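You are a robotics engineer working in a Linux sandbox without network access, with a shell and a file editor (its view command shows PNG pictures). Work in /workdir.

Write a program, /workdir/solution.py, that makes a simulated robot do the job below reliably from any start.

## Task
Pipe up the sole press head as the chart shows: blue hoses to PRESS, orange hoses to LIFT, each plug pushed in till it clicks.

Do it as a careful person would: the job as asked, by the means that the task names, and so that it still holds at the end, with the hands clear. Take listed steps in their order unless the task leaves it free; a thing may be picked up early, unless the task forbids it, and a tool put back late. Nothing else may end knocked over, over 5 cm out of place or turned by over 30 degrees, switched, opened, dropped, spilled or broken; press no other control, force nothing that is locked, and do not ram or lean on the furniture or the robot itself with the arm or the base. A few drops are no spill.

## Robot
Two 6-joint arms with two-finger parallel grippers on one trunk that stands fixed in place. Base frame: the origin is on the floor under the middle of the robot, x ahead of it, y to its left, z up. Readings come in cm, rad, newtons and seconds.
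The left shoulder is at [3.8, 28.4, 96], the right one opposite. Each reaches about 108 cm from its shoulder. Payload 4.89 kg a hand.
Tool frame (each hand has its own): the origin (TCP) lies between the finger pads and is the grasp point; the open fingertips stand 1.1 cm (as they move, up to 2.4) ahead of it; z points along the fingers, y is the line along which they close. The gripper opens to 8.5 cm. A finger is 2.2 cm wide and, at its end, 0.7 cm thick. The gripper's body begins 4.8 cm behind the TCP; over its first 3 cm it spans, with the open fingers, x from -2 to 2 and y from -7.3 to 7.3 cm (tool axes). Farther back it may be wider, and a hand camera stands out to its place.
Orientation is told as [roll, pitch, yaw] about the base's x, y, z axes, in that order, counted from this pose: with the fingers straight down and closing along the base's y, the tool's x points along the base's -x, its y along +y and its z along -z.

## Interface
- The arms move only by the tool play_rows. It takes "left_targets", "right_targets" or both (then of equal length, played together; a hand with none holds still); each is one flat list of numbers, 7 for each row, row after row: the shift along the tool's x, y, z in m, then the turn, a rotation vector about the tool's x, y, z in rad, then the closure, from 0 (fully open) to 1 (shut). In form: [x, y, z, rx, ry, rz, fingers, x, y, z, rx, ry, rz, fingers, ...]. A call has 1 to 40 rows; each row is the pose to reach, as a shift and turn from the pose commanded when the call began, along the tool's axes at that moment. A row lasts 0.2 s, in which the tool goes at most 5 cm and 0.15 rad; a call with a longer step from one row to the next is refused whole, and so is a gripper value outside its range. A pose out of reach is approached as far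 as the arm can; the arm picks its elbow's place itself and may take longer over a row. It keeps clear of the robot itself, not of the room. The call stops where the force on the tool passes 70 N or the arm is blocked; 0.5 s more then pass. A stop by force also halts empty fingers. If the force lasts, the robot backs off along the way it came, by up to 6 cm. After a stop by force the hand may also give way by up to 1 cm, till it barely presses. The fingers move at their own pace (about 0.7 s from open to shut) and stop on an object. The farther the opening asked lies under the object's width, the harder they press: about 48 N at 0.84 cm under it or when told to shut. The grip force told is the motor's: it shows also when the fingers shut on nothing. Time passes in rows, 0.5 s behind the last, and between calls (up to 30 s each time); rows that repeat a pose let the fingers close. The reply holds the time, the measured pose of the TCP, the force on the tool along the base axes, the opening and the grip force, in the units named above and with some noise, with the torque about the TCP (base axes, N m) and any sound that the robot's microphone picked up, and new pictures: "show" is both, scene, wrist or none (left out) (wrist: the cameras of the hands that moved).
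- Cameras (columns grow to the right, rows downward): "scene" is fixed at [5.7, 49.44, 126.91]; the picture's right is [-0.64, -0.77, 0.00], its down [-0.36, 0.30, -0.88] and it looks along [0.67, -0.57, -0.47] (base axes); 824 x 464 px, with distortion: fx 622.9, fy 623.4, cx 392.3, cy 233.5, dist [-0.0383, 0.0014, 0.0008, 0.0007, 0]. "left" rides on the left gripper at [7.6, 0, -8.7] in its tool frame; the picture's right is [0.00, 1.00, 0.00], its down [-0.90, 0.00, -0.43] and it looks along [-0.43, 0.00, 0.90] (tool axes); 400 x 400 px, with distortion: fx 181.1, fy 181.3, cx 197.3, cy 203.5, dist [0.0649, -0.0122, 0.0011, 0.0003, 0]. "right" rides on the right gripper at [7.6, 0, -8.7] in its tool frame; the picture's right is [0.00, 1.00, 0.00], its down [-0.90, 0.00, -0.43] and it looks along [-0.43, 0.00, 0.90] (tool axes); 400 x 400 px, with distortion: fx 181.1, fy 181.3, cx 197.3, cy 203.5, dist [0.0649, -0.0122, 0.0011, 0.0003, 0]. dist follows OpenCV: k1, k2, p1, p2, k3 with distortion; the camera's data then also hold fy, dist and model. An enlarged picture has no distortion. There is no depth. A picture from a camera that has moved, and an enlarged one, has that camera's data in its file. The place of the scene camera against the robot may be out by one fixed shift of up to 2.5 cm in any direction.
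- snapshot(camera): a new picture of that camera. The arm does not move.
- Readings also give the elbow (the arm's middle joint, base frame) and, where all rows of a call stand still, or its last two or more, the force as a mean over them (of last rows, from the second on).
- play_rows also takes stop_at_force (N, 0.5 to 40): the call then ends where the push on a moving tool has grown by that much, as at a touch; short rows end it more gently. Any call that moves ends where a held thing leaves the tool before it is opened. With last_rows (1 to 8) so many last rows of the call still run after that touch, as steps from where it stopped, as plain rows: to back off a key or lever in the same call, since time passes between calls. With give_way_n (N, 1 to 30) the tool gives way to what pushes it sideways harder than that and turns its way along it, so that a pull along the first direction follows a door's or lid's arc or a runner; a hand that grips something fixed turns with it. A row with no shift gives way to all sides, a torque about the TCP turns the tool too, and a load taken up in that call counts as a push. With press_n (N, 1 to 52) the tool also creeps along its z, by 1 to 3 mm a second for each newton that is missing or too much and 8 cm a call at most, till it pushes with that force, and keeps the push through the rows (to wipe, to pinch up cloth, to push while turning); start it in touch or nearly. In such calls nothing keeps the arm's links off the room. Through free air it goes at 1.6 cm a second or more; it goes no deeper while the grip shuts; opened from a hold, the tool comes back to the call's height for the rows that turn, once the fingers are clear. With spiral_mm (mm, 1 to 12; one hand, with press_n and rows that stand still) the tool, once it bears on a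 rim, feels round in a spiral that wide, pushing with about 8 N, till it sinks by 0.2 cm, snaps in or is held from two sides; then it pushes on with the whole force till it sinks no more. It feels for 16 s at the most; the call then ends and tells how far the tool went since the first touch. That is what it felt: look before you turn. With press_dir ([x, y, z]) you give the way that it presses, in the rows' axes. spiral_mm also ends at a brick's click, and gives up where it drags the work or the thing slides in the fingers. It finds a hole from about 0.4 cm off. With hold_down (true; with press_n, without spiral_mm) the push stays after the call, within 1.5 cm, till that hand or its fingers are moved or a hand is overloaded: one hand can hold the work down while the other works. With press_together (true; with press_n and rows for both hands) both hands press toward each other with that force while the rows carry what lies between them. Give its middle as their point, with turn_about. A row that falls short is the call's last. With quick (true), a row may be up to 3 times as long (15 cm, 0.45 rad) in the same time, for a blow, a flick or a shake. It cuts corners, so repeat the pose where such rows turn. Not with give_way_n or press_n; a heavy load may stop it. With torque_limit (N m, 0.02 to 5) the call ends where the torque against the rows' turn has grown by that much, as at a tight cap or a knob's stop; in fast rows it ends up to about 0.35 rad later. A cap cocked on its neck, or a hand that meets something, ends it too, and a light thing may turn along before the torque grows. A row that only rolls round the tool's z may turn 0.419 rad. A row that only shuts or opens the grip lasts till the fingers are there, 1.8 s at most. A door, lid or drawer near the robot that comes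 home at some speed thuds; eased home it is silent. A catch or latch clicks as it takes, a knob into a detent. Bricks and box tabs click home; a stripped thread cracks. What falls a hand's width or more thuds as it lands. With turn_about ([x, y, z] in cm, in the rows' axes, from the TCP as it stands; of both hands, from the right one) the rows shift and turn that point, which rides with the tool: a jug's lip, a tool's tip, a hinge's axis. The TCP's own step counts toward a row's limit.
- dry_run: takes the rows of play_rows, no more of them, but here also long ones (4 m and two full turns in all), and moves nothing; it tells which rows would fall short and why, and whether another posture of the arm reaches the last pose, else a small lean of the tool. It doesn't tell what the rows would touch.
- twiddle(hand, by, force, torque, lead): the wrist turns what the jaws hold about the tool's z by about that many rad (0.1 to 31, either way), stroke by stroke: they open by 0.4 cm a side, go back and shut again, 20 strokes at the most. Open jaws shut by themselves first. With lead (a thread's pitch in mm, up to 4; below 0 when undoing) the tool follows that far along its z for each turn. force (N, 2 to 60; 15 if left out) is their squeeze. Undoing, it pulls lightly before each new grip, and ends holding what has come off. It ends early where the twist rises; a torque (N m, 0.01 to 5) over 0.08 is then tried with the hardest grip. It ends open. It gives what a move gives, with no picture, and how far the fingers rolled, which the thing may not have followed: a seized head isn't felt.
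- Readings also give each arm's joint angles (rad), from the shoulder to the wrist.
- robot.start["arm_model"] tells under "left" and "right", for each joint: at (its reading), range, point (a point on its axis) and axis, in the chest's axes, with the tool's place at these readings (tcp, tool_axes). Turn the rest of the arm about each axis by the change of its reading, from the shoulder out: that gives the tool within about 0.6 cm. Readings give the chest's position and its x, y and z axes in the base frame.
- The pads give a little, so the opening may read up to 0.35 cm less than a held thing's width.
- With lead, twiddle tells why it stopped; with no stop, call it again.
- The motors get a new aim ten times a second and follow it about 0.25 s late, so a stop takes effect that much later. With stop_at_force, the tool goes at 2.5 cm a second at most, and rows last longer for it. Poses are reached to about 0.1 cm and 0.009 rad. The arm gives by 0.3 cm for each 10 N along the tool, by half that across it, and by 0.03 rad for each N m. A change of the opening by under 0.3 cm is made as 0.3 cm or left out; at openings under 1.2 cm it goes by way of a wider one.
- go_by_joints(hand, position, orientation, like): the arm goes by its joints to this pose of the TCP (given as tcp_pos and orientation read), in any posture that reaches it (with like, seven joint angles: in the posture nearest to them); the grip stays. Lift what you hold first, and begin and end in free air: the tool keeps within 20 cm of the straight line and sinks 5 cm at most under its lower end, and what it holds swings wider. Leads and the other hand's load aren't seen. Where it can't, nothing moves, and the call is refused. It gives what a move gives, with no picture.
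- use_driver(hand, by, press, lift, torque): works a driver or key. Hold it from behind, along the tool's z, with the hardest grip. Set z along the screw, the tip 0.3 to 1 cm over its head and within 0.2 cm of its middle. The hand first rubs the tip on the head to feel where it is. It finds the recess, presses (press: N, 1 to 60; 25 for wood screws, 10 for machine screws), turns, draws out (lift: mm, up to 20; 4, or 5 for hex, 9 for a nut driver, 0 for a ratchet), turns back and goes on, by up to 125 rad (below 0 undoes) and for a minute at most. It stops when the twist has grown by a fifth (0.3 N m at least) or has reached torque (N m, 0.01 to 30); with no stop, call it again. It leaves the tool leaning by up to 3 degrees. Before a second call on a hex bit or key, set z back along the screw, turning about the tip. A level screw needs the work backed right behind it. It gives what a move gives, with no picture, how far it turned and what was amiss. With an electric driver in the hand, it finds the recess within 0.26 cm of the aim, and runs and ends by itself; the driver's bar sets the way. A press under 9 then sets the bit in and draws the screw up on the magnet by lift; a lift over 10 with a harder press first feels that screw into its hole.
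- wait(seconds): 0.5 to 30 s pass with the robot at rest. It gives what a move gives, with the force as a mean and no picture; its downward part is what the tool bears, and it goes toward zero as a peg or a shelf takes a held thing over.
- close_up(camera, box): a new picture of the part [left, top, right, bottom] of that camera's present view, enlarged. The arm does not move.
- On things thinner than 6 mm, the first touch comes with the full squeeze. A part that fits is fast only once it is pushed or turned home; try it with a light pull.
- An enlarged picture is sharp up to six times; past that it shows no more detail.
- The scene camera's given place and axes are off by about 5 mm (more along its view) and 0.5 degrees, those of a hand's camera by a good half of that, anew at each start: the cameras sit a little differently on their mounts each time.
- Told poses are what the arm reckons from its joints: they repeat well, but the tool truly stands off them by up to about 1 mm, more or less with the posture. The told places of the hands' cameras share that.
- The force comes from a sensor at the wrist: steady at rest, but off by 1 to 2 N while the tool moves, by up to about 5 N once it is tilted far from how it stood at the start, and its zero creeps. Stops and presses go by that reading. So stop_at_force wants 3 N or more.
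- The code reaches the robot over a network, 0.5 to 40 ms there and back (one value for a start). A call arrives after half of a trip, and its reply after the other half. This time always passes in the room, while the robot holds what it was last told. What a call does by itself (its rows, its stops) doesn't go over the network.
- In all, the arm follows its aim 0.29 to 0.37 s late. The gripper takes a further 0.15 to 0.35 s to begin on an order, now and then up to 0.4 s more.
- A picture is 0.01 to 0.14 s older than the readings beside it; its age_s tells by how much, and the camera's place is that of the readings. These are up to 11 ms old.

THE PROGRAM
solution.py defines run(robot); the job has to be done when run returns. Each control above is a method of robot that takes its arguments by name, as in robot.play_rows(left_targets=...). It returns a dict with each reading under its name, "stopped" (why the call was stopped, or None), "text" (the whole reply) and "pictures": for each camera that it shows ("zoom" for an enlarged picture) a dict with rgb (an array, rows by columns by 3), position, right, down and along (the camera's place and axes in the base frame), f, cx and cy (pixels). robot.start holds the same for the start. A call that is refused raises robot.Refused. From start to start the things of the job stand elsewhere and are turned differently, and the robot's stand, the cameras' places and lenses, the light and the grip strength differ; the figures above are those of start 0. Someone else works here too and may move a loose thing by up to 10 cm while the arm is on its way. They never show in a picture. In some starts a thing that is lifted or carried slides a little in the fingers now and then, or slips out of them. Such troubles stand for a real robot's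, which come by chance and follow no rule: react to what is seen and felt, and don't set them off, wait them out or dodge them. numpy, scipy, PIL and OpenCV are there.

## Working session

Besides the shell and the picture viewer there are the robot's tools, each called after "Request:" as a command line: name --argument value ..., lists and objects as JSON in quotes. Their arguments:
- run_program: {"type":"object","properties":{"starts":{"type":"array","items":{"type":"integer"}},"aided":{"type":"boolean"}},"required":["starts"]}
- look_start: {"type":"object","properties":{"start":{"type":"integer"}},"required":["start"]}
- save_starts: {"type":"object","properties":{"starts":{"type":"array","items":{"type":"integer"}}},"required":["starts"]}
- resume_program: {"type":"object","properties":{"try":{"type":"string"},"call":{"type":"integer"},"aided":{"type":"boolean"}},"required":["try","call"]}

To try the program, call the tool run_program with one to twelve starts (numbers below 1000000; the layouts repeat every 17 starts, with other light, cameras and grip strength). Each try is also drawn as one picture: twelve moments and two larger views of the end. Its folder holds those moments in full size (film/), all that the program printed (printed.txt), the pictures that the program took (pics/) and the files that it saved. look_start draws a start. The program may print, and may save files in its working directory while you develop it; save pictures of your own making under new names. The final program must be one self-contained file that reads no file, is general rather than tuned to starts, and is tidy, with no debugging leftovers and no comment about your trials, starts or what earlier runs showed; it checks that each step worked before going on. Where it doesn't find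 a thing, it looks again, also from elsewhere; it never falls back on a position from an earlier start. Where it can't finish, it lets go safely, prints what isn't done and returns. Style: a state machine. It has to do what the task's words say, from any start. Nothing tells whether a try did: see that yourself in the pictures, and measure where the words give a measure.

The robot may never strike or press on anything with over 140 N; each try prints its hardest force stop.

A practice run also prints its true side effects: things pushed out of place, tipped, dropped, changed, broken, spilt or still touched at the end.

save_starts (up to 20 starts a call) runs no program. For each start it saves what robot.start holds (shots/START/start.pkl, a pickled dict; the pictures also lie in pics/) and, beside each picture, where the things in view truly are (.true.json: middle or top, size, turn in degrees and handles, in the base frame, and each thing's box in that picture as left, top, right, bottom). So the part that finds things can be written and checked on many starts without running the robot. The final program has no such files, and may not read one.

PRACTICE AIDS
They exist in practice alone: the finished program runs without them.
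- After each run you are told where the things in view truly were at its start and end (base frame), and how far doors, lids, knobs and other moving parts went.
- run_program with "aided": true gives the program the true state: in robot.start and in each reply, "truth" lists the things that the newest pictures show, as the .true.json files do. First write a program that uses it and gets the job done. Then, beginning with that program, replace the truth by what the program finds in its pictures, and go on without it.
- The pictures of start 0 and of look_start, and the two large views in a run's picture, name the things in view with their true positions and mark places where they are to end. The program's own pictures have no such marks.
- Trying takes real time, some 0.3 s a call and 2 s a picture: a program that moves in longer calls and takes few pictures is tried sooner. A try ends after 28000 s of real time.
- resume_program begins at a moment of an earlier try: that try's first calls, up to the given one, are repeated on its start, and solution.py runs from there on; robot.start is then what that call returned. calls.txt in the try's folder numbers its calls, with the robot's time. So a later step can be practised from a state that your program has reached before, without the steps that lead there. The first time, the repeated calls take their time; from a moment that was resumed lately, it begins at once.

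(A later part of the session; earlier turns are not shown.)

Request:
run_program --starts '[0,2]' --aided true

```text
start 0: the program ran to its end; ended at 497 s after 500 calls; force stops 1, the hardest at 111 N; side effects: none; picture: runs/014_start0/film.png
truly, at the start (base frame, cm): blue air hose middle [64.7, 34.2, 74.4]; blue hose plug middle [63.7, 23.6, 74.7], turned -111.0 degrees; blue hose plug middle [68.6, 24.2, 74.7], turned -36.0 degrees; blue air hose middle [73.5, -32.6, 74.4]; blue hose plug middle [75.9, -22.3, 74.7], turned -147.0 degrees; blue hose plug middle [80.4, -24.5, 74.7], turned -70.0 degrees; orange air hose middle [74.2, 33.8, 74.4]; orange hose plug middle [72.7, 23.2, 74.7], turned -39.0 degrees; orange hose plug middle [77.7, 23.7, 74.7], turned -59.0 degrees; blue air hose middle [100.9, 31.3, 74.4]; blue hose plug middle [95.2, 22.3, 74.7], turned -138.0 degrees; blue hose plug middle [99.9, 20.7, 74.7], turned -63.0 degrees; orange air hose middle [64.3, -31.3, 74.4]; orange hose plug middle [64.2, -20.6, 74.7], turned -60.0 degrees; orange hose plug middle [69.1, -21.8, 74.7], turned -85.0 degrees; orange air hose middle [90.2, -37.3, 74.4]
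truly, at the end (base frame, cm): blue air hose middle [78.3, 16.2, 80.4]; blue hose plug middle [75.8, 28.1, 75.0], turned 54.0 degrees; blue hose plug middle [74.9, 5.3, 76.1], turned -179.0 degrees; blue air hose middle [73.5, -32.6, 74.4]; blue hose plug middle [75.9, -22.3, 74.7], turned -147.0 degrees; blue hose plug middle [80.4, -24.5, 74.7], turned -70.0 degrees; orange air hose middle [74.2, 33.8, 74.4]; orange hose plug middle [72.7, 23.2, 74.7], turned -39.0 degrees; orange hose plug middle [77.7, 23.7, 74.7], turned 60.0 degrees; blue air hose middle [100.9, 31.3, 74.4]; blue hose plug middle [95.2, 22.3, 74.7], turned -138.0 degrees; blue hose plug middle [99.9, 20.7, 74.7], turned -63.0 degrees; orange air hose middle [64.3, -31.3, 74.4]; orange hose plug middle [64.2, -20.6, 74.7], turned -60.0 degrees; orange hose plug middle [69.1, -21.8, 74.7], turned -85.0 degrees; orange air hose middle [90.2, -37.3, 74.4]
Not done: port 1 to A PRESS.
Not done: port 2 to B PRESS.
Not done: port 3 to A LIFT.
Not done: port 4 to C PRESS.
Not done: port 5 to B LIFT.
Not done: port 6 to C LIFT.

start 2: the program ran to its end; ended at 925 s after 653 calls; force stops 0; side effects: none; picture: runs/014_start2/film.png
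truly, at the start (base frame, cm): blue air hose middle [72.0, 29.0, 74.6]; blue hose plug middle [66.0, 20.0, 74.7], turned 3.0 degrees; blue hose plug middle [70.8, 18.5, 74.7], turned -31.0 degrees; blue air hose middle [77.3, -38.5, 74.4]; blue hose plug middle [74.8, -28.2, 74.7], turned -121.0 degrees; blue hose plug middle [79.8, -28.2, 74.7], turned -44.0 degrees; orange air hose middle [77.1, 32.0, 74.6]; orange hose plug middle [75.1, 21.3, 74.7], turned -90.0 degrees; orange hose plug middle [80.1, 22.0, 74.7], turned -23.0 degrees; blue air hose middle [95.8, 26.8, 74.4]; blue hose plug middle [90.5, 17.5, 74.7], turned -135.0 degrees; blue hose plug middle [95.3, 16.1, 74.7], turned -60.0 degrees; orange air hose middle [64.1, -42.1, 74.4]; orange hose plug middle [64.1, -31.4, 74.7], turned -60.0 degrees; orange hose plug middle [69.0, -32.6, 74.7], turned -86.0 degrees; orange air hose middle [89.1, -35.1, 74.4]
truly, at the end (base frame, cm): blue air hose middle [73.1, 5.1, 91.5]; blue hose plug middle [77.5, 7.0, 82.3], turned 58.0 degrees; blue hose plug middle [68.5, 6.0, 80.7], turned -140.0 degrees; blue air hose middle [74.3, 0.4, 91.1]; blue hose plug middle [77.5, -5.0, 82.3], turned 121.0 degrees; blue hose plug middle [68.5, 1.6, 80.8], turned -40.0 degrees; orange air hose middle [77.7, -13.9, 90.0]; orange hose plug middle [68.5, -16.0, 80.7], turned 139.0 degrees; orange hose plug middle [86.0, -17.0, 82.3], turned -60.0 degrees; blue air hose middle [74.7, -9.7, 90.6]; blue hose plug middle [68.5, -7.2, 80.7], turned 136.0 degrees; blue hose plug middle [77.5, -17.0, 82.3], turned -60.0 degrees; orange air hose middle [77.2, -32.8, 75.0]; orange hose plug middle [68.3, -33.8, 74.8], turned -119.0 degrees; orange hose plug middle [70.2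, -31.3, 74.8], turned -166.0 degrees; orange air hose middle [78.1, -11.5, 89.3]
Not done: port 3 to A LIFT.
```

```bash
cd /workdir; ls; ls runs | tail -20; ls runs/014_start0 runs/014_start0/d | head -80; wc -l src/*.py
```

```text
dev
pics
runs
shots
solution.py
src
start0
view
002_start0
003_start0
004_start0
005_start0
006_start0
007_start0
007_start14
007_start2
007_start9
008_start0
009_start0
010_start0
011_start0
012_start0
013_start0
014_start0
014_start2
runs/014_start0:
calls.txt
d
film
film.png
log.txt
pics
printed.txt
solution.py

runs/014_start0/d:
001_over_l.jpg
001_over_l.pkl
002_cal_l.jpg
002_cal_l.pkl
003_cal_l.jpg
003_cal_l.pkl
004_cal_l.jpg
004_cal_l.pkl
005_cal_r.jpg
005_cal_r.pkl
006_cal_r.jpg
006_cal_r.pkl
007_cal_r.jpg
007_cal_r.pkl
008_chart_r.jpg
008_chart_r.pkl
009_chart_l.jpg
009_chart_l.pkl
010_list_l.jpg
010_list_l.pkl
011_bench_l.jpg
011_bench_l.pkl
012_bench_r.jpg
012_bench_r.pkl
013_pick_l.jpg
013_pick_l.pkl
014_hang_r.jpg
014_hang_r.pkl
015_hang_r.jpg
015_hang_r.pkl
016_pre_r.jpg
016_pre_r.pkl
017_held_r.jpg
017_held_r.pkl
018_pass_s.jpg
019_hang_l.jpg
019_hang_l.pkl
020_hang_l.jpg
020_hang_l.pkl
021_hang_l.jpg
021_hang_l.pkl
022_pre_l.jpg
022_pre_l.pkl
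023_held_l.jpg
023_held_l.pkl
024_held_r.jpg
024_held_r.pkl
025_held_r.jpg
025_held_r.pkl
026_hover_r.jpg
026_hover_r.pkl
027_nosnap_r.jpg
027_nosnap_r.pkl
028_held_r.jpg
028_held_r.pkl
029_nosnap_r.jpg
029_nosnap_r.pkl
030_held_r.jpg
030_held_r.pkl
031_nosnap_r.jpg
031_nosnap_r.pkl
032_trouble_s.jpg
033_held_r.jpg
033_held_r.pkl
034_held_r.jpg
034_held_r.pkl
035_hover_r.jpg
035_hover_r.pkl
036_nosnap_r.jpg
  133 src/a_core.py
  101 src/b_hand.py
  107 src/c_robot.py
   99 src/d_rig.py
   90 src/dbg.py
   94 src/e_see.py
  265 src/f_plug.py
   72 src/g_world.py
  561 src/h_job.py
 1522 total
```

```bash
cd /workdir; cat src/h_job.py
```

```text
# ---------------------------------------------------------------- the job

HOSE_LENGTH = 33.0
TROUBLES_ALLOWED = 12


class Job(Body):
    """The state machine: each state is a method that returns the next state, or None at the end."""

    def __init__(self, robot):
        super().__init__(robot)
        self.world = None
        self.todo = []          # links (port, (cylinder, use)) that are still to be made
        self.done = []
        self.skipped = []
        self.link = None        # the link in the making, once both hands hold a plug
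        self.plugged = []       # its ends (hand, socket, heading) that are home
        self.colour = None      # the colour of the hose in hand
        self.span = None        # its length from the holder's grip to the farther plug
        self.station = None     # where its free plug is hung to be taken
        self.near = self.left   # the hand on that side
        self.failed_spots = []
        self.troubles = 0
        self.inspections = 0

    def parked(self, hand):
        return Pose([52, hand.side * 36, 110], TOOL_ZERO)

    def heading(self, hand):
        """The way a hand faces when it holds a hose over the station."""
        return self.near.side * (-55 if hand is self.near else 48)

    def gauge(self, hand):
        """Measure how the plug sits in a hand; a plug that can't go in like that is trouble."""
        view = self.look(hand, (hand.pose @ GRIP).p, 3.3, tag='held')
        plug = gauge_plug(view, self.colour, hand.pose, hand.width, hand.plug)
        DBG.gauge(self, hand, plug)
        if plug is None:
            return False
        hand.plug = plug
        corner = plug.local(FINGER_CORNER)
        if not (-0.4 < corner[2] < 1.9 and abs(corner[0]) < 1.3 and 15 < angle(plug.R[:, 2], UP) < 50):
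            hand.plug = None
            raise Trouble('the plug sits badly in the fingers')
        return True

    # -- finding the head and reading the chart

    def survey(self):
        """Find the head from above."""
        for hand in self.hands:
            hand.opening = 8.5
        for x, y in ((68, 3), (60, -8), (76, 10), (60, 14), (76, -12)):
            self.go({self.left: self.left.eye_at([x, y, 110], leaning(0, 8)), self.right: self.parked(self.right)})
            view = self.look(self.left, [[x - 6, y + 17, 80], [x + 28, y - 23, 80]], tag='over')
            head = find_head(view, np.arange(70, 92, 1.0))
            if head:
                DBG.log('head', head.p)
                self.world = World(head)
                return self.calibrate
        raise Trouble('the press head is not in sight')

    def calibrate(self):
        """Fit each hand's camera, and the head's place as that arm tells it, to the mouths seen from three sides."""
        at = self.world.at
        for hand in self.hands:
            s, shift = hand.side, self.troubles % 3
            views = []
            for eye, R in ((at(6, s * 24, 30), leaning(-s * 80, 32)), (at(0, s * 3, 32), leaning(0, 12)),
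                           (at(-12, s * 2, 27), leaning(0, 32))):
                self.go({hand: hand.eye_at(eye + shift, R), self.other(hand): self.parked(self.other(hand))})
                views.append(self.look(hand, self.world.head.world(MOUTHS), 1.5, tag='cal'))
            hand.head = self.world.head
            for within in (0.9, 0.4):
                sightings = []
                for view in views:
                    view.pose = view.told @ hand.fix
                    pixels = [find_mouth(view, mouth, within) for mouth in hand.head.world(MOUTHS)]
                    seen = [i for i, pixel in enumerate(pixels) if pixel is not None]
                    if len(seen) < 4:
                        return self.again(self.survey, 'too few mouths are in sight')
                    sightings.append((view, MOUTHS[seen], np.array([pixels[i] for i in seen])))
                hand.head, hand.fix, miss = adjust(hand.head, sightings)
            DBG.log('cal', hand.name, [len(x[1]) for x in sightings], hand.head.p, hand.fix.p, np.degrees(turn_vector(hand.fix.R)), miss * 1000)
            if miss > 0.002:
                return self.again(self.survey, 'the mouths do not fit the head')
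        self.world = World(self.left.head.toward(self.right.head, 0.5))
        return self.read_chart

    def read_chart(self):
        """Read from the chart's list which port goes to which cylinder, and in which colour."""
        at = self.world.at
        sightings = []
        for hand, y, height in ((self.right, -12, 36), (self.left, 12, 36), (self.right, -22, 30), (self.left, 22, 30),
                                (self.right, 0, 42), (self.left, 0, 28)):
            other = self.other(hand)
            self.go({hand: hand.eye_at(at(2, y, height), leaning(0, 52)), other: self.parked(other)})
            view = self.look(hand, [at(40, 26, 10), at(40, -30, 10)], tag='chart')
            tiles = find_tiles(view)
            if not tiles:
                continue
            found = [locate_chart([earlier, (view, tiles)]) for earlier in sightings]
            sightings.append((view, tiles))
            for chart, pitch in filter(None, found):
                view = self.look(hand, chart.world(np.array([[0, 0, 0], [1.5, 5, 0]]) * pitch), 2.5, tag='list')
                links = [(row + 1, (read_letter(view, chart, pitch, row), USE_OF[tiles[row][1]])) for row in range(6)]
                DBG.log('chart', chart.p, links)
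                if {inlet for _, inlet in links} == set(SOCKETS) - set(range(1, 7)):
                    self.world.add_chart(chart, pitch)
                    self.todo, self.troubles = links, 0
                    self.go({hand: self.parked(hand)})
                    return self.find
        raise Trouble('the chart cannot be read')

    # -- picking a hose off the bench

    def grasps(self, hand, spot, room):
        """(cost, tool pose, opening) of the ways to take a spot."""
        opening = min(3.2, 2 * (room - 0.9))
        if opening < (2.3 if spot.thick else 1.3):
            return
        out = unit((spot.place - hand.arm.base) * [1, 1, 0])
        failures = sum(np.linalg.norm(spot.place - place) < 1.5 for place in self.failed_spots)
        for lean, sign in itertools.product((0, 8, 15, 22, 32, 42), (-1, 1)):
            R = axes(-UP + math.tan(math.radians(lean)) * out, sign * spot.way)
            roll = abs(R[2, 1])
            if roll > (0.38 if spot.thick else 0.12):
                continue
            low = roll * (opening / 2 + 0.7) + abs(R[2, 0]) * 1.1
            tip = spot.place + R[:, 2] * (self.world.bench + low - spot.place[2]) / R[2, 2]
            pose = Pose(tip - FINGER_CORNER[2] * R[:, 2], R)
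            if not all(hand.arm.reaches(p) for p in (pose, pose.shifted(-9 * R[:, 2]))):
                continue
            if self.world.clearance(pose, opening) < 0.5:
                continue
            cost = (20 * spot.covered + 0.5 * (34 - spot.length) + 3 * (not spot.thick) + 0.15 * lean + 8 * roll
                    + (sign > 0) + 2 * (3.2 - opening) + 15 * failures)
            yield cost, pose, opening

    def options(self, hand, bench, colours):
        """(cost, hand, spot, tool pose, opening) of all the ways to take a hose that lies on a stretch of bench."""
        return [(cost, hand, spot, pose, opening) for colour in colours for spot in bench.spots(colour)
                for cost, pose, opening in self.grasps(hand, spot, bench.room(spot))]

    def find(self):
        """Look over the bench on both sides and choose the hose that is easiest to take."""
        if not self.todo:
            return self.inspect
        if len(self.done) >= DBG.limit: return None
        self.link, self.plugged = None, []
        colours = {COLOUR_OF[use] for _, (_, use) in self.todo}
        at = self.world.at
        options = []
        for hand in self.hands:
            hand.opening = 8.5
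        for enough, x, y in ((10, -3, 34), (16, 11, 34), (math.inf, 4, 46), (math.inf, 18, 26), (math.inf, -10, 24)):
            self.go({hand: hand.eye_at(at(x, hand.side * y, 36), leaning(0, 14)) for hand in self.hands})
            for hand in self.hands:
                s = hand.side
                view = self.look(hand, [at(x - 7, s * (y - 19), 0), at(x + 32, s * y, 0), at(x - 7, s * (y + 19), 0)], tag='bench')
                options += self.options(hand, Bench(view, at(x + 14, s * y, 0), 25, self.world.hidden), colours)
            if options and min(option[0] for option in options) < enough:
                cost, self.near, self.spot, self.grasp, self.near.opening = min(options, key=lambda option: option[0])
                DBG.log('pick', self.spot.colour, self.near.name, cost, self.spot.place, self.spot.thick, self.spot.length, self.grasp.R[:, 2])
                return self.pick
        self.troubles += TROUBLES_ALLOWED // 3
        raise Trouble('no hose is in sight and in reach')

    def pick(self):
        """Look again from close by, then pinch the hose off the bench."""
        hand, spot = self.near, self.spot
        high = Pose(hand.aim.p, self.grasp.R)
        self.move({hand: hand.way_to(high) + [self.grasp.shifted(-9 * self.grasp.R[:, 2])],
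                   self.other(hand): self.parked(self.other(hand))})
        view = self.look(hand, spot.place, 8, tag='pick')
        bench = Bench(view, spot.place * [1, 1, 0] + self.world.bench * UP, 11, self.world.hidden)
        same = [option for option in self.options(hand, bench, [spot.colour])
                if option[2].thick == spot.thick and np.linalg.norm(option[2].place - spot.place) < 1.5
                and abs(option[3].R[:, 0] @ self.grasp.R[:, 0] - 1) < 0.1]
        DBG.log('  near', [(o[0], o[2].place) for o in same][:3], spot.way)
        if same:
            _, _, _, self.grasp, hand.opening = min(same, key=lambda option: option[0])
        elif not bench.has(spot):
            raise Trouble('the hose is no longer there')
        self.failed_spots.append(spot.place)
        down = self.grasp.R[:, 2]
        self.move({hand: self.grasp.shifted(-2 * down)})
        self.move({hand: self.grasp.shifted(0.6 * down)}, step=0.3, stop_at_force=4)
        DBG.log('  touch', (hand.pose.p - self.grasp.p) @ down, self.reply['stopped'] is not None, hand.force)
        if (hand.pose.p - self.grasp.p) @ down < -0.5:
            raise Trouble('a finger came down on something')
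        self.move({hand: hand.pose.shifted(0.15 * UP)})
        self.fingers(hand, 0)
        DBG.log('  width', hand.width, hand.force)
        if not (1.2 < hand.width < 1.8 if spot.thick else 0.25 < hand.width < 0.9):
            self.fingers(hand, 2.5)
            raise Trouble('the fingers missed the hose')
        hand.holds, hand.flipped = True, self.grasp.R[:, 0] @ spot.way > 0
        self.colour, self.span = spot.colour, spot.length
        self.failed_spots.pop()
        self.station = self.choose_station()
        self.move({hand: hand.aim.shifted(14 * UP - 8 * down * [1, 1, 0])}, step=2.5)
        return self.hang

    def choose_station(self):
        """A place beside the head that both hands reach."""
        far = self.other(self.near)
        for x in range(8, -3, -1):
            station = self.world.at(x, self.near.side * 28, 8)
            if far.arm.reaches(Pose(station, leaning(self.heading(far), 32)), 6):
                break
        return station

    # -- passing the hose between the hands

    def hanging(self, hand, drop):
        """The tool pose at which a hose drops so far from a hand to the station, curving away from that hand."""
        way = level(self.near.side * (-55 if hand is self.near else 70))
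        roll = turn([0, 0, math.pi * hand.flipped])
        for tilt in range(15, 60, 5):
            pose = Pose(self.station - 7 * way + drop * UP, leaning(self.heading(hand), tilt) @ roll)
            if hand.arm.reaches(pose):
                break
        return pose

    def hang(self):
        """Lift the hose clear with the one hand that holds it, and let it hang over the station."""
        hand = next(hand for hand in self.hands if hand.holds)
        goal = self.hanging(hand, self.span - (6 if hand.plug else 3.5))
        height = max(goal.p[2], self.world.bench + 32) + 12 * self.world.over_head(hand.aim.p)
        for part in np.arange(0, 1.01, 0.1):
            lifted = Pose(hand.aim.toward(goal, part).p * [1, 1, 0] + height * UP, hand.aim.R)
            if hand.arm.reaches(lifted):
                break
        over = Pose(goal.p * [1, 1, 0] + height * UP, goal.R)
        over = over if hand.arm.reaches(over) else goal
        self.move({hand: [lifted, *hand.way_to(over, lifted), goal]}, step=2.5)
        return self.take

    def sight_plug(self, hand, heading, margin):
        """The lowest plug that hangs at rest near the station, with the two views that show it, or None."""
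        views = []
        for aside, height in ((7, 14), (-7, 14), (6, 17), (-6, 11)):
            eye = self.station - 20 * level(heading) + aside * level(heading + 90) * self.near.side + height * UP
            self.go({hand: hand.eye_at(eye, leaning(heading, 45))})
            if not views:
                self.wait(2.0)
            views = views[-1:] + [self.look(hand, self.station, margin, tag='hang')]
            plugs = find_plugs(views, self.colour, self.station, margin + 4) if len(views) > 1 else []
            if len(views) > 1: DBG.log('hang', hand.name, self.station, [(p.p - self.station, p.R[:, 2], m) for p, m in plugs])
            plugs = [plug for plug, _ in plugs if plug.p[2] > self.world.bench + 2]
            if plugs:
                return min(plugs, key=lambda plug: plug.p[2]), views
        return None

    def take(self):
        """Take the hanging plug with the free hand, in the grip that plugs it in."""
        holder = next(hand for hand in self.hands if hand.holds)
        hand = self.other(holder)
        heading = self.near.side * (-20 if hand is self.near else 48)
        hand.opening = 4.5

        def grip(plug):
            return Pose(plug.p, axes(plug.R[:, 2], -level(heading))) @ GRIP.inverse()

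        for attempt in range(4):
            plug, views = self.sight_plug(hand, heading, 13 + 3 * attempt) or (None, None)
            off = plug.p - self.station if plug else np.array([0, 0, (-5, 10, -5, 0)[attempt]])
            if (plug and np.linalg.norm(off[:2]) < 7 and -2.5 < off[2] < 7 and angle(plug.R[:, 2], -UP) < 35
                    and hand.arm.reaches(grip(plug)) and self.world.clearance(grip(plug), 4.5) > 0.5):
                break
            shifts = [-off * [part, part, 1] + 3 * UP * (plug is not None) for part in (1, 0.7, 0.4, 0)]
            shifts = [shift for shift in shifts if holder.arm.reaches(holder.aim.shifted(shift))]
            if shifts:
                self.move({holder: holder.aim.shifted(shifts[0])}, step=1.0)
        else:
            self.lay_down()
            raise Trouble('the hanging plug was not found')
        self.go({hand: grip(plug).shifted(-5 * level(heading) + UP)})
        for _ in range(3):
            better, match = fit_plug(views + [self.look(hand, plug.p, 3.5, tag='pre')], self.colour, plug)
            DBG.log('  pre', better.p - plug.p, better.R[:, 2], match, 'tilt', angle(grip(better).R[:, 2], -UP), 'w', np.ptp((grip(better).inverse() @ better).world(PLUG_CORNERS)[:, 1]))
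            if match > 0.35:
                break
            self.wait(1.3)
        else:
            raise Trouble('the hanging plug does not keep still')
        self.move({hand: grip(better)}, step=1.5)
        self.fingers(hand, 0)
        if not 1.2 < hand.width < 1.8:
            self.fingers(hand, 4.5)
            raise Trouble('the fingers missed the plug')
        hand.holds, hand.flipped, hand.plug = True, False, GRIP
        self.gauge(hand)
        return self.carry if holder.plug else self.pass_over

    def pass_over(self):
        """One hand lifts its plug; the other lowers its end to where it will hang, and lets go."""
        keeper = max(self.hands, key=lambda hand: (hand.plug is not None, hand is not self.near))
        old = self.other(keeper)
        heading = self.heading(old)
        high = self.hanging(keeper, self.span - 6)
        aside = Pose(self.station - 13 * level(heading) + 0.4 * self.span * UP, old.aim.R)
        low = Pose(self.station - (2 + (HOSE_LENGTH - self.span) / 3) * level(heading) + 3 * UP,
                   leaning(heading, 60) @ turn([0, 0, math.pi * old.flipped]))
        first = Pose(aside.p * [1, 1, 0] + min(old.aim.p[2], self.station[2] + self.span - 12) * UP, old.aim.R)
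        self.move({old: [first, aside, low], keeper: [keeper.aim.shifted(3 * UP), high]}, step=2.5)
        DBG.scene(self, 'pass')
        self.fingers(old, 4.5)
        short, self.span = self.span < HOSE_LENGTH - 4, HOSE_LENGTH
        self.move({old: old.aim.shifted(-7 * old.aim.R[:, 2])})
        return self.hang if short else self.take

    def lay_down(self):
        """Lower the hose to the bench at the station and let it go."""
        holders = [hand for hand in self.hands if hand.holds]
        if holders and not self.plugged:
            self.move({hand: Pose(self.station - 6 * level(self.heading(hand)) * (len(holders) - 1) - UP, hand.aim.R)
                       for hand in holders}, step=2)
        for hand in holders:
            self.fingers(hand, 4.5)

    # -- plugging in

    def ends(self, link):
        """(hand, socket, heading) for both ends of a link: the cylinder's from the side, the port from the front."""
        port, inlet = link
        side = SOCKETS[inlet][1] or -SOCKETS[port][1]
        outer = self.left if side > 0 else self.right
        return [(outer, inlet, -90 * outer.side), (self.other(outer), port, 10 * outer.side)]

    def over(self, hand, socket, heading, height):
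        """The tool pose that holds the hand's plug upright with its tip at a height over a mouth."""
        return hand.holding(hand.head.world(SOCKETS[socket]) + (height + TIP[2]) * UP, heading)

    def tip(self, hand, socket):
        """Where the tip of a hand's plug is, from a mouth."""
        return (hand.pose @ hand.plug).world(TIP) - hand.head.world(SOCKETS[socket])

    def side_by_side(self, apart):
        """Poses of both hands at the same height over the station."""
        across = level(self.near.side * 85) * apart / 2
        return {hand: hand.holding(self.station + 20 * UP + (across if hand is self.near else -across), self.heading(hand))
                for hand in self.hands}

    def carry(self):
        """Choose the hose's link, the middle cylinder's first, and bring both plugs over the head."""
        links = [link for link in self.todo if COLOUR_OF[link[1][1]] == self.colour]
        self.link = min(links, key=lambda link: (abs(SOCKETS[link[1]][1]), self.near.side * SOCKETS[link[1]][1]))
        (outer, inlet, heading), (inner, _, inner_heading) = self.ends(self.link)
        waiting = inner.holding(inner.head.world(SOCKETS[inlet]) + 17 * level(-135 * outer.side) + 19 * UP, inner_heading)
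        goals = {outer: self.over(outer, inlet, heading, 16), inner: waiting}
        DBG.log('link', self.link)
        ways = {hand: [goals[hand]] for hand in self.hands}
        lower, upper = sorted(self.hands, key=lambda hand: hand.aim.p[2])
        if upper.aim.p[2] > lower.aim.p[2] + 12:
            level_poses = self.side_by_side(18)
            away = level(self.heading(lower)) * -8 + 4 * UP
            ways[lower][:0] = [lower.aim.shifted(away), level_poses[lower]]
            ways[upper][:0] = [upper.aim, level_poses[upper]]
        self.move(ways, step=2.5)
        return self.enter

    def enter(self):
        """Set the next plug's stem into its mouth."""
        hand, socket, heading = self.ends(self.link)[len(self.plugged)]
        other = self.other(hand)
        for attempt, (ahead, aside) in enumerate(((0, 0), (0, 0), (0.4, 0), (-0.4, 0), (0, 0.3), (0, -0.3))):
            if attempt % 2 == 0:
                self.move({hand: self.over(hand, socket, heading, 13)}, step=2.5)
                self.gauge(hand)
            ways = {hand: self.over(hand, socket, heading, 2.0)}
            if other.holds and attempt == 0:
                ways[other] = Pose(other.aim.p * [1, 1, 0] + (self.world.head.p[2] + 19) * UP, other.aim.R)
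            self.move(ways, step=2)
            self.gauge(hand)
            off = ahead * level(heading) + aside * level(heading + 90)
            self.move({hand: self.over(hand, socket, heading, 0.7).shifted(off)}, step=1)
            self.look(hand, hand.head.world(SOCKETS[socket]) + 2 * UP, 3.5, tag='hover')
            self.rest_force = hand.force
            self.move({hand: self.over(hand, socket, heading, -1.0).shifted(off)}, step=0.2, stop_at_force=6)
            DBG.log('enter', hand.name, socket, attempt, 'down', self.tip(hand, socket), hand.force - self.rest_force)
            if self.tip(hand, socket)[2] > -0.3:
                way = [float(v) for v in hand.aim.R.T @ -UP]
                self.play({hand: [hand.aim] * 2}, press_n=8, spiral_mm=4, press_dir=way)
                DBG.log('  spiral', self.tip(hand, socket), hand.force - self.rest_force, self.reply['stopped'], self.reply['t'])
            tip = self.tip(hand, socket)
            if -1.25 < tip[2] < -0.3 and np.linalg.norm(tip[:2]) < 0.75:
                return self.push
            self.look(hand, hand.head.world(SOCKETS[socket]) + 2 * UP, 3.5, tag='missed')
            self.move({hand: hand.aim.shifted(3 * UP)}, loaded=True)
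            self.move({hand: hand.aim.shifted(0.5 * UP)}, loaded=True)
            hand.aim = hand.pose
        raise Trouble(f'the plug does not find socket {socket}')

    def push(self):
        """Push the entered plug straight down in small steps, till it clicks."""
        hand, socket, heading = end = self.ends(self.link)[len(self.plugged)]
        since = len(self.sounds) - 2
        for attempt in range(3):
            if attempt or hand.plug.local(FINGER_CORNER)[2] > 1.15:
                self.regrip(hand, socket, heading)
            home = hand.pose.p
            for step in (0.8,) + (0.5,) * 9:
                force = hand.force - self.rest_force
                if self.heard('snap', since) or force[2] > 50 or self.tip(hand, socket)[2] < -STEM - 0.35:
                    break
                steady = (0.7 * (home - hand.pose.p) + 0.01 * force) * [1, 1, 0]
                self.play({hand: [hand.aim.shifted(steady - step * UP)]}, loaded=True)
                DBG.log('  push', self.tip(hand, socket), hand.force - self.rest_force, hand.width)
            self.move({hand: hand.pose}, loaded=True)
            if self.heard('snap', since):
                self.plugged.append(end)
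                return self.let_go
            self.look(hand, hand.head.world(SOCKETS[socket]) + 2 * UP, 3.5, tag='nosnap')
        raise Trouble(f'the plug does not click in socket {socket}')

    def regrip(self, hand, socket, heading):
        """Take a new grip on a plug that stands part way in its socket."""
        self.gauge(hand)
        tip = self.tip(hand, socket)
        DBG.log('  regrip', tip)
        if tip[2] > -0.35 or np.linalg.norm(tip[:2]) > 0.8 or angle((hand.pose @ hand.plug).R[:, 2], -UP) > 15:
            raise Trouble(f'the plug is not in socket {socket}')
        self.fingers(hand, 2.2)
        self.close_on(hand, socket, heading, max(tip[2], -STEM))

    def close_on(self, hand, socket, heading, depth):
        """Grip the plug that stands in a socket with its tip at a depth."""
        self.move({hand: self.over(hand, socket, heading, depth)}, step=1.5)
        self.fingers(hand, 0)
        if not 1.2 < hand.width < 1.8:
            self.fingers(hand, 2.8)
            raise Trouble(f'the fingers missed the plug in socket {socket}')
        hand.holds, hand.flipped, hand.plug = True, False, GRIP

    def let_go(self):
        """Leave a plug that is home."""
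        hand, _, heading = self.plugged[-1]
        self.fingers(hand, 2.6)
        back = hand.aim.shifted(-3 * level(heading) + 3.5 * UP)
        self.move({hand: [back, back.shifted(-3 * level(heading) + 8 * UP), back.shifted(-6 * level(heading) + 19 * UP)]}, step=2.5)
        DBG.scene(self, 'in')
        if len(self.plugged) == 2:
            self.todo.remove(self.link)
            self.done.append(self.link)
            self.link, self.plugged, self.troubles, self.failed_spots = None, [], 0, []
        self.go({hand: self.parked(hand)})
        return self.enter if self.plugged else self.find

    def unplug(self):
        """Pull the hose's one plugged end out again, to hang it over the station."""
        hand, socket, heading = self.plugged[0]
        hand.opening = 3.0
        seated = self.over(hand, socket, heading, -STEM)
        back = seated.shifted(-4 * level(heading) + 2 * UP)
        self.move({hand: hand.way_to(back.shifted(20 * UP)) + [back]})
        self.close_on(hand, socket, heading, -STEM)
        for _ in range(12):
            self.play({hand: [hand.aim.shifted(0.5 * UP)]}, loaded=True)
            DBG.log('  pull', self.tip(hand, socket), hand.force)
            if self.tip(hand, socket)[2] > 0.5:
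                break
        self.plugged, self.span = [], HOSE_LENGTH
        self.near = hand
        self.station = self.choose_station()
        return self.hang

    # -- checking and recovering

    def inspect(self):
        """Look from three sides for a mouth that is bare though it was plugged, and make that link again."""
        at = self.world.at
        bare = []
        for hand, eye, R in ((self.left, at(-12, 2, 32), leaning(0, 30)), (self.left, at(6, 26, 34), leaning(-80, 32)),
                             (self.right, at(6, -26, 34), leaning(80, 32))):
            hand.opening = 8.5
            self.go({hand: hand.eye_at(eye, R), self.other(hand): self.parked(self.other(hand))})
            view = self.look(hand, hand.head.world(MOUTHS), 3, tag='final')
            bare += [socket for socket, mouth in SOCKETS.items() if is_bare(view, hand.head.world(mouth))]
        self.go({hand: self.parked(hand) for hand in self.hands})
        DBG.log('bare', bare)
        self.inspections += 1
        loose = [link for link in self.done if any(bare.count(socket) > 1 for socket in link)]
        if not loose:
            return None
        self.link = loose[0]
        self.done.remove(self.link)
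        self.todo.append(self.link)
        self.colour = COLOUR_OF[self.link[1][1]]
        self.plugged = [end for end in self.ends(self.link) if end[1] not in bare]
        if self.inspections > 3:
            return None
        return self.unplug if self.plugged else self.find

    def again(self, state, trouble):
        """Count a trouble; the state to go on with, unless there have been too many."""
        DBG.log('TROUBLE', trouble, self.troubles, [(h.name, h.holds, h.plug is not None, h.width) for h in self.hands], self.reply.get('t'))
        DBG.scene(self, 'trouble')
        self.trouble = trouble
        self.troubles += 1
        return state if self.troubles < TROUBLES_ALLOWED else self.give_up if self.troubles < TROUBLES_ALLOWED + 4 else None

    def clear_hands(self):
        """Take empty hands away, and lift the ones that hold the hose out of the head."""
        for hand in self.hands:
            hand.aim = hand.pose
            if not hand.holds:
                hand.opening = max(hand.opening, 2.6)
                back = hand.aim.shifted(-6 * hand.aim.R[:, 2])
                self.move({hand: [back, back.shifted(max(104 - back.p[2], 0) * UP)]})
                self.go({hand: self.parked(hand)})
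        low = [hand for hand in self.hands if hand.holds and self.world.over_head(hand.aim.p)]
        if low:
            self.move({hand: Pose(hand.aim.p * [1, 1, 0] + max(hand.aim.p[2], self.world.head.p[2] + 18) * UP, hand.aim.R)
                       for hand in low}, step=2)

    def sort_out(self):
        """After a trouble, go on from who holds what."""
        self.clear_hands()
        holders = [hand for hand in self.hands if hand.holds]
        if not self.todo and not self.done:
            return self.survey
        if self.plugged:
            if holders and holders[0].plug and self.troubles % 4:
                return self.enter
            self.lay_down()
            self.clear_hands()
            return self.unplug
        if len(holders) < 2:
            return self.hang if holders else self.find
        if any(self.world.over_head(hand.aim.p) for hand in holders):
            if all(hand.plug for hand in holders) and self.troubles % 4:
                return self.carry
            self.move(self.side_by_side(min(18, self.span - 4)), step=2.5)
        return self.carry if all(hand.plug for hand in holders) else self.pass_over

    def give_up(self):
        """Put the hose down and take the hands away."""
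        self.clear_hands()
        self.lay_down()
        self.clear_hands()
        return None

    def report(self):
        if not self.todo and not self.done:
            print(f'Nothing is piped up: {self.trouble}.')
        for port, (cylinder, use) in self.todo:
            print(f'Not done: port {port} to {cylinder} {use}.')


def run(robot):
    job, state = DBG.begin(robot)
    while state:
        DBG.save(job, state)
        try:
            state = state()
        except (Trouble, robot.Refused) as trouble:
            state = job.again(job.sort_out, trouble)
    job.report()
```

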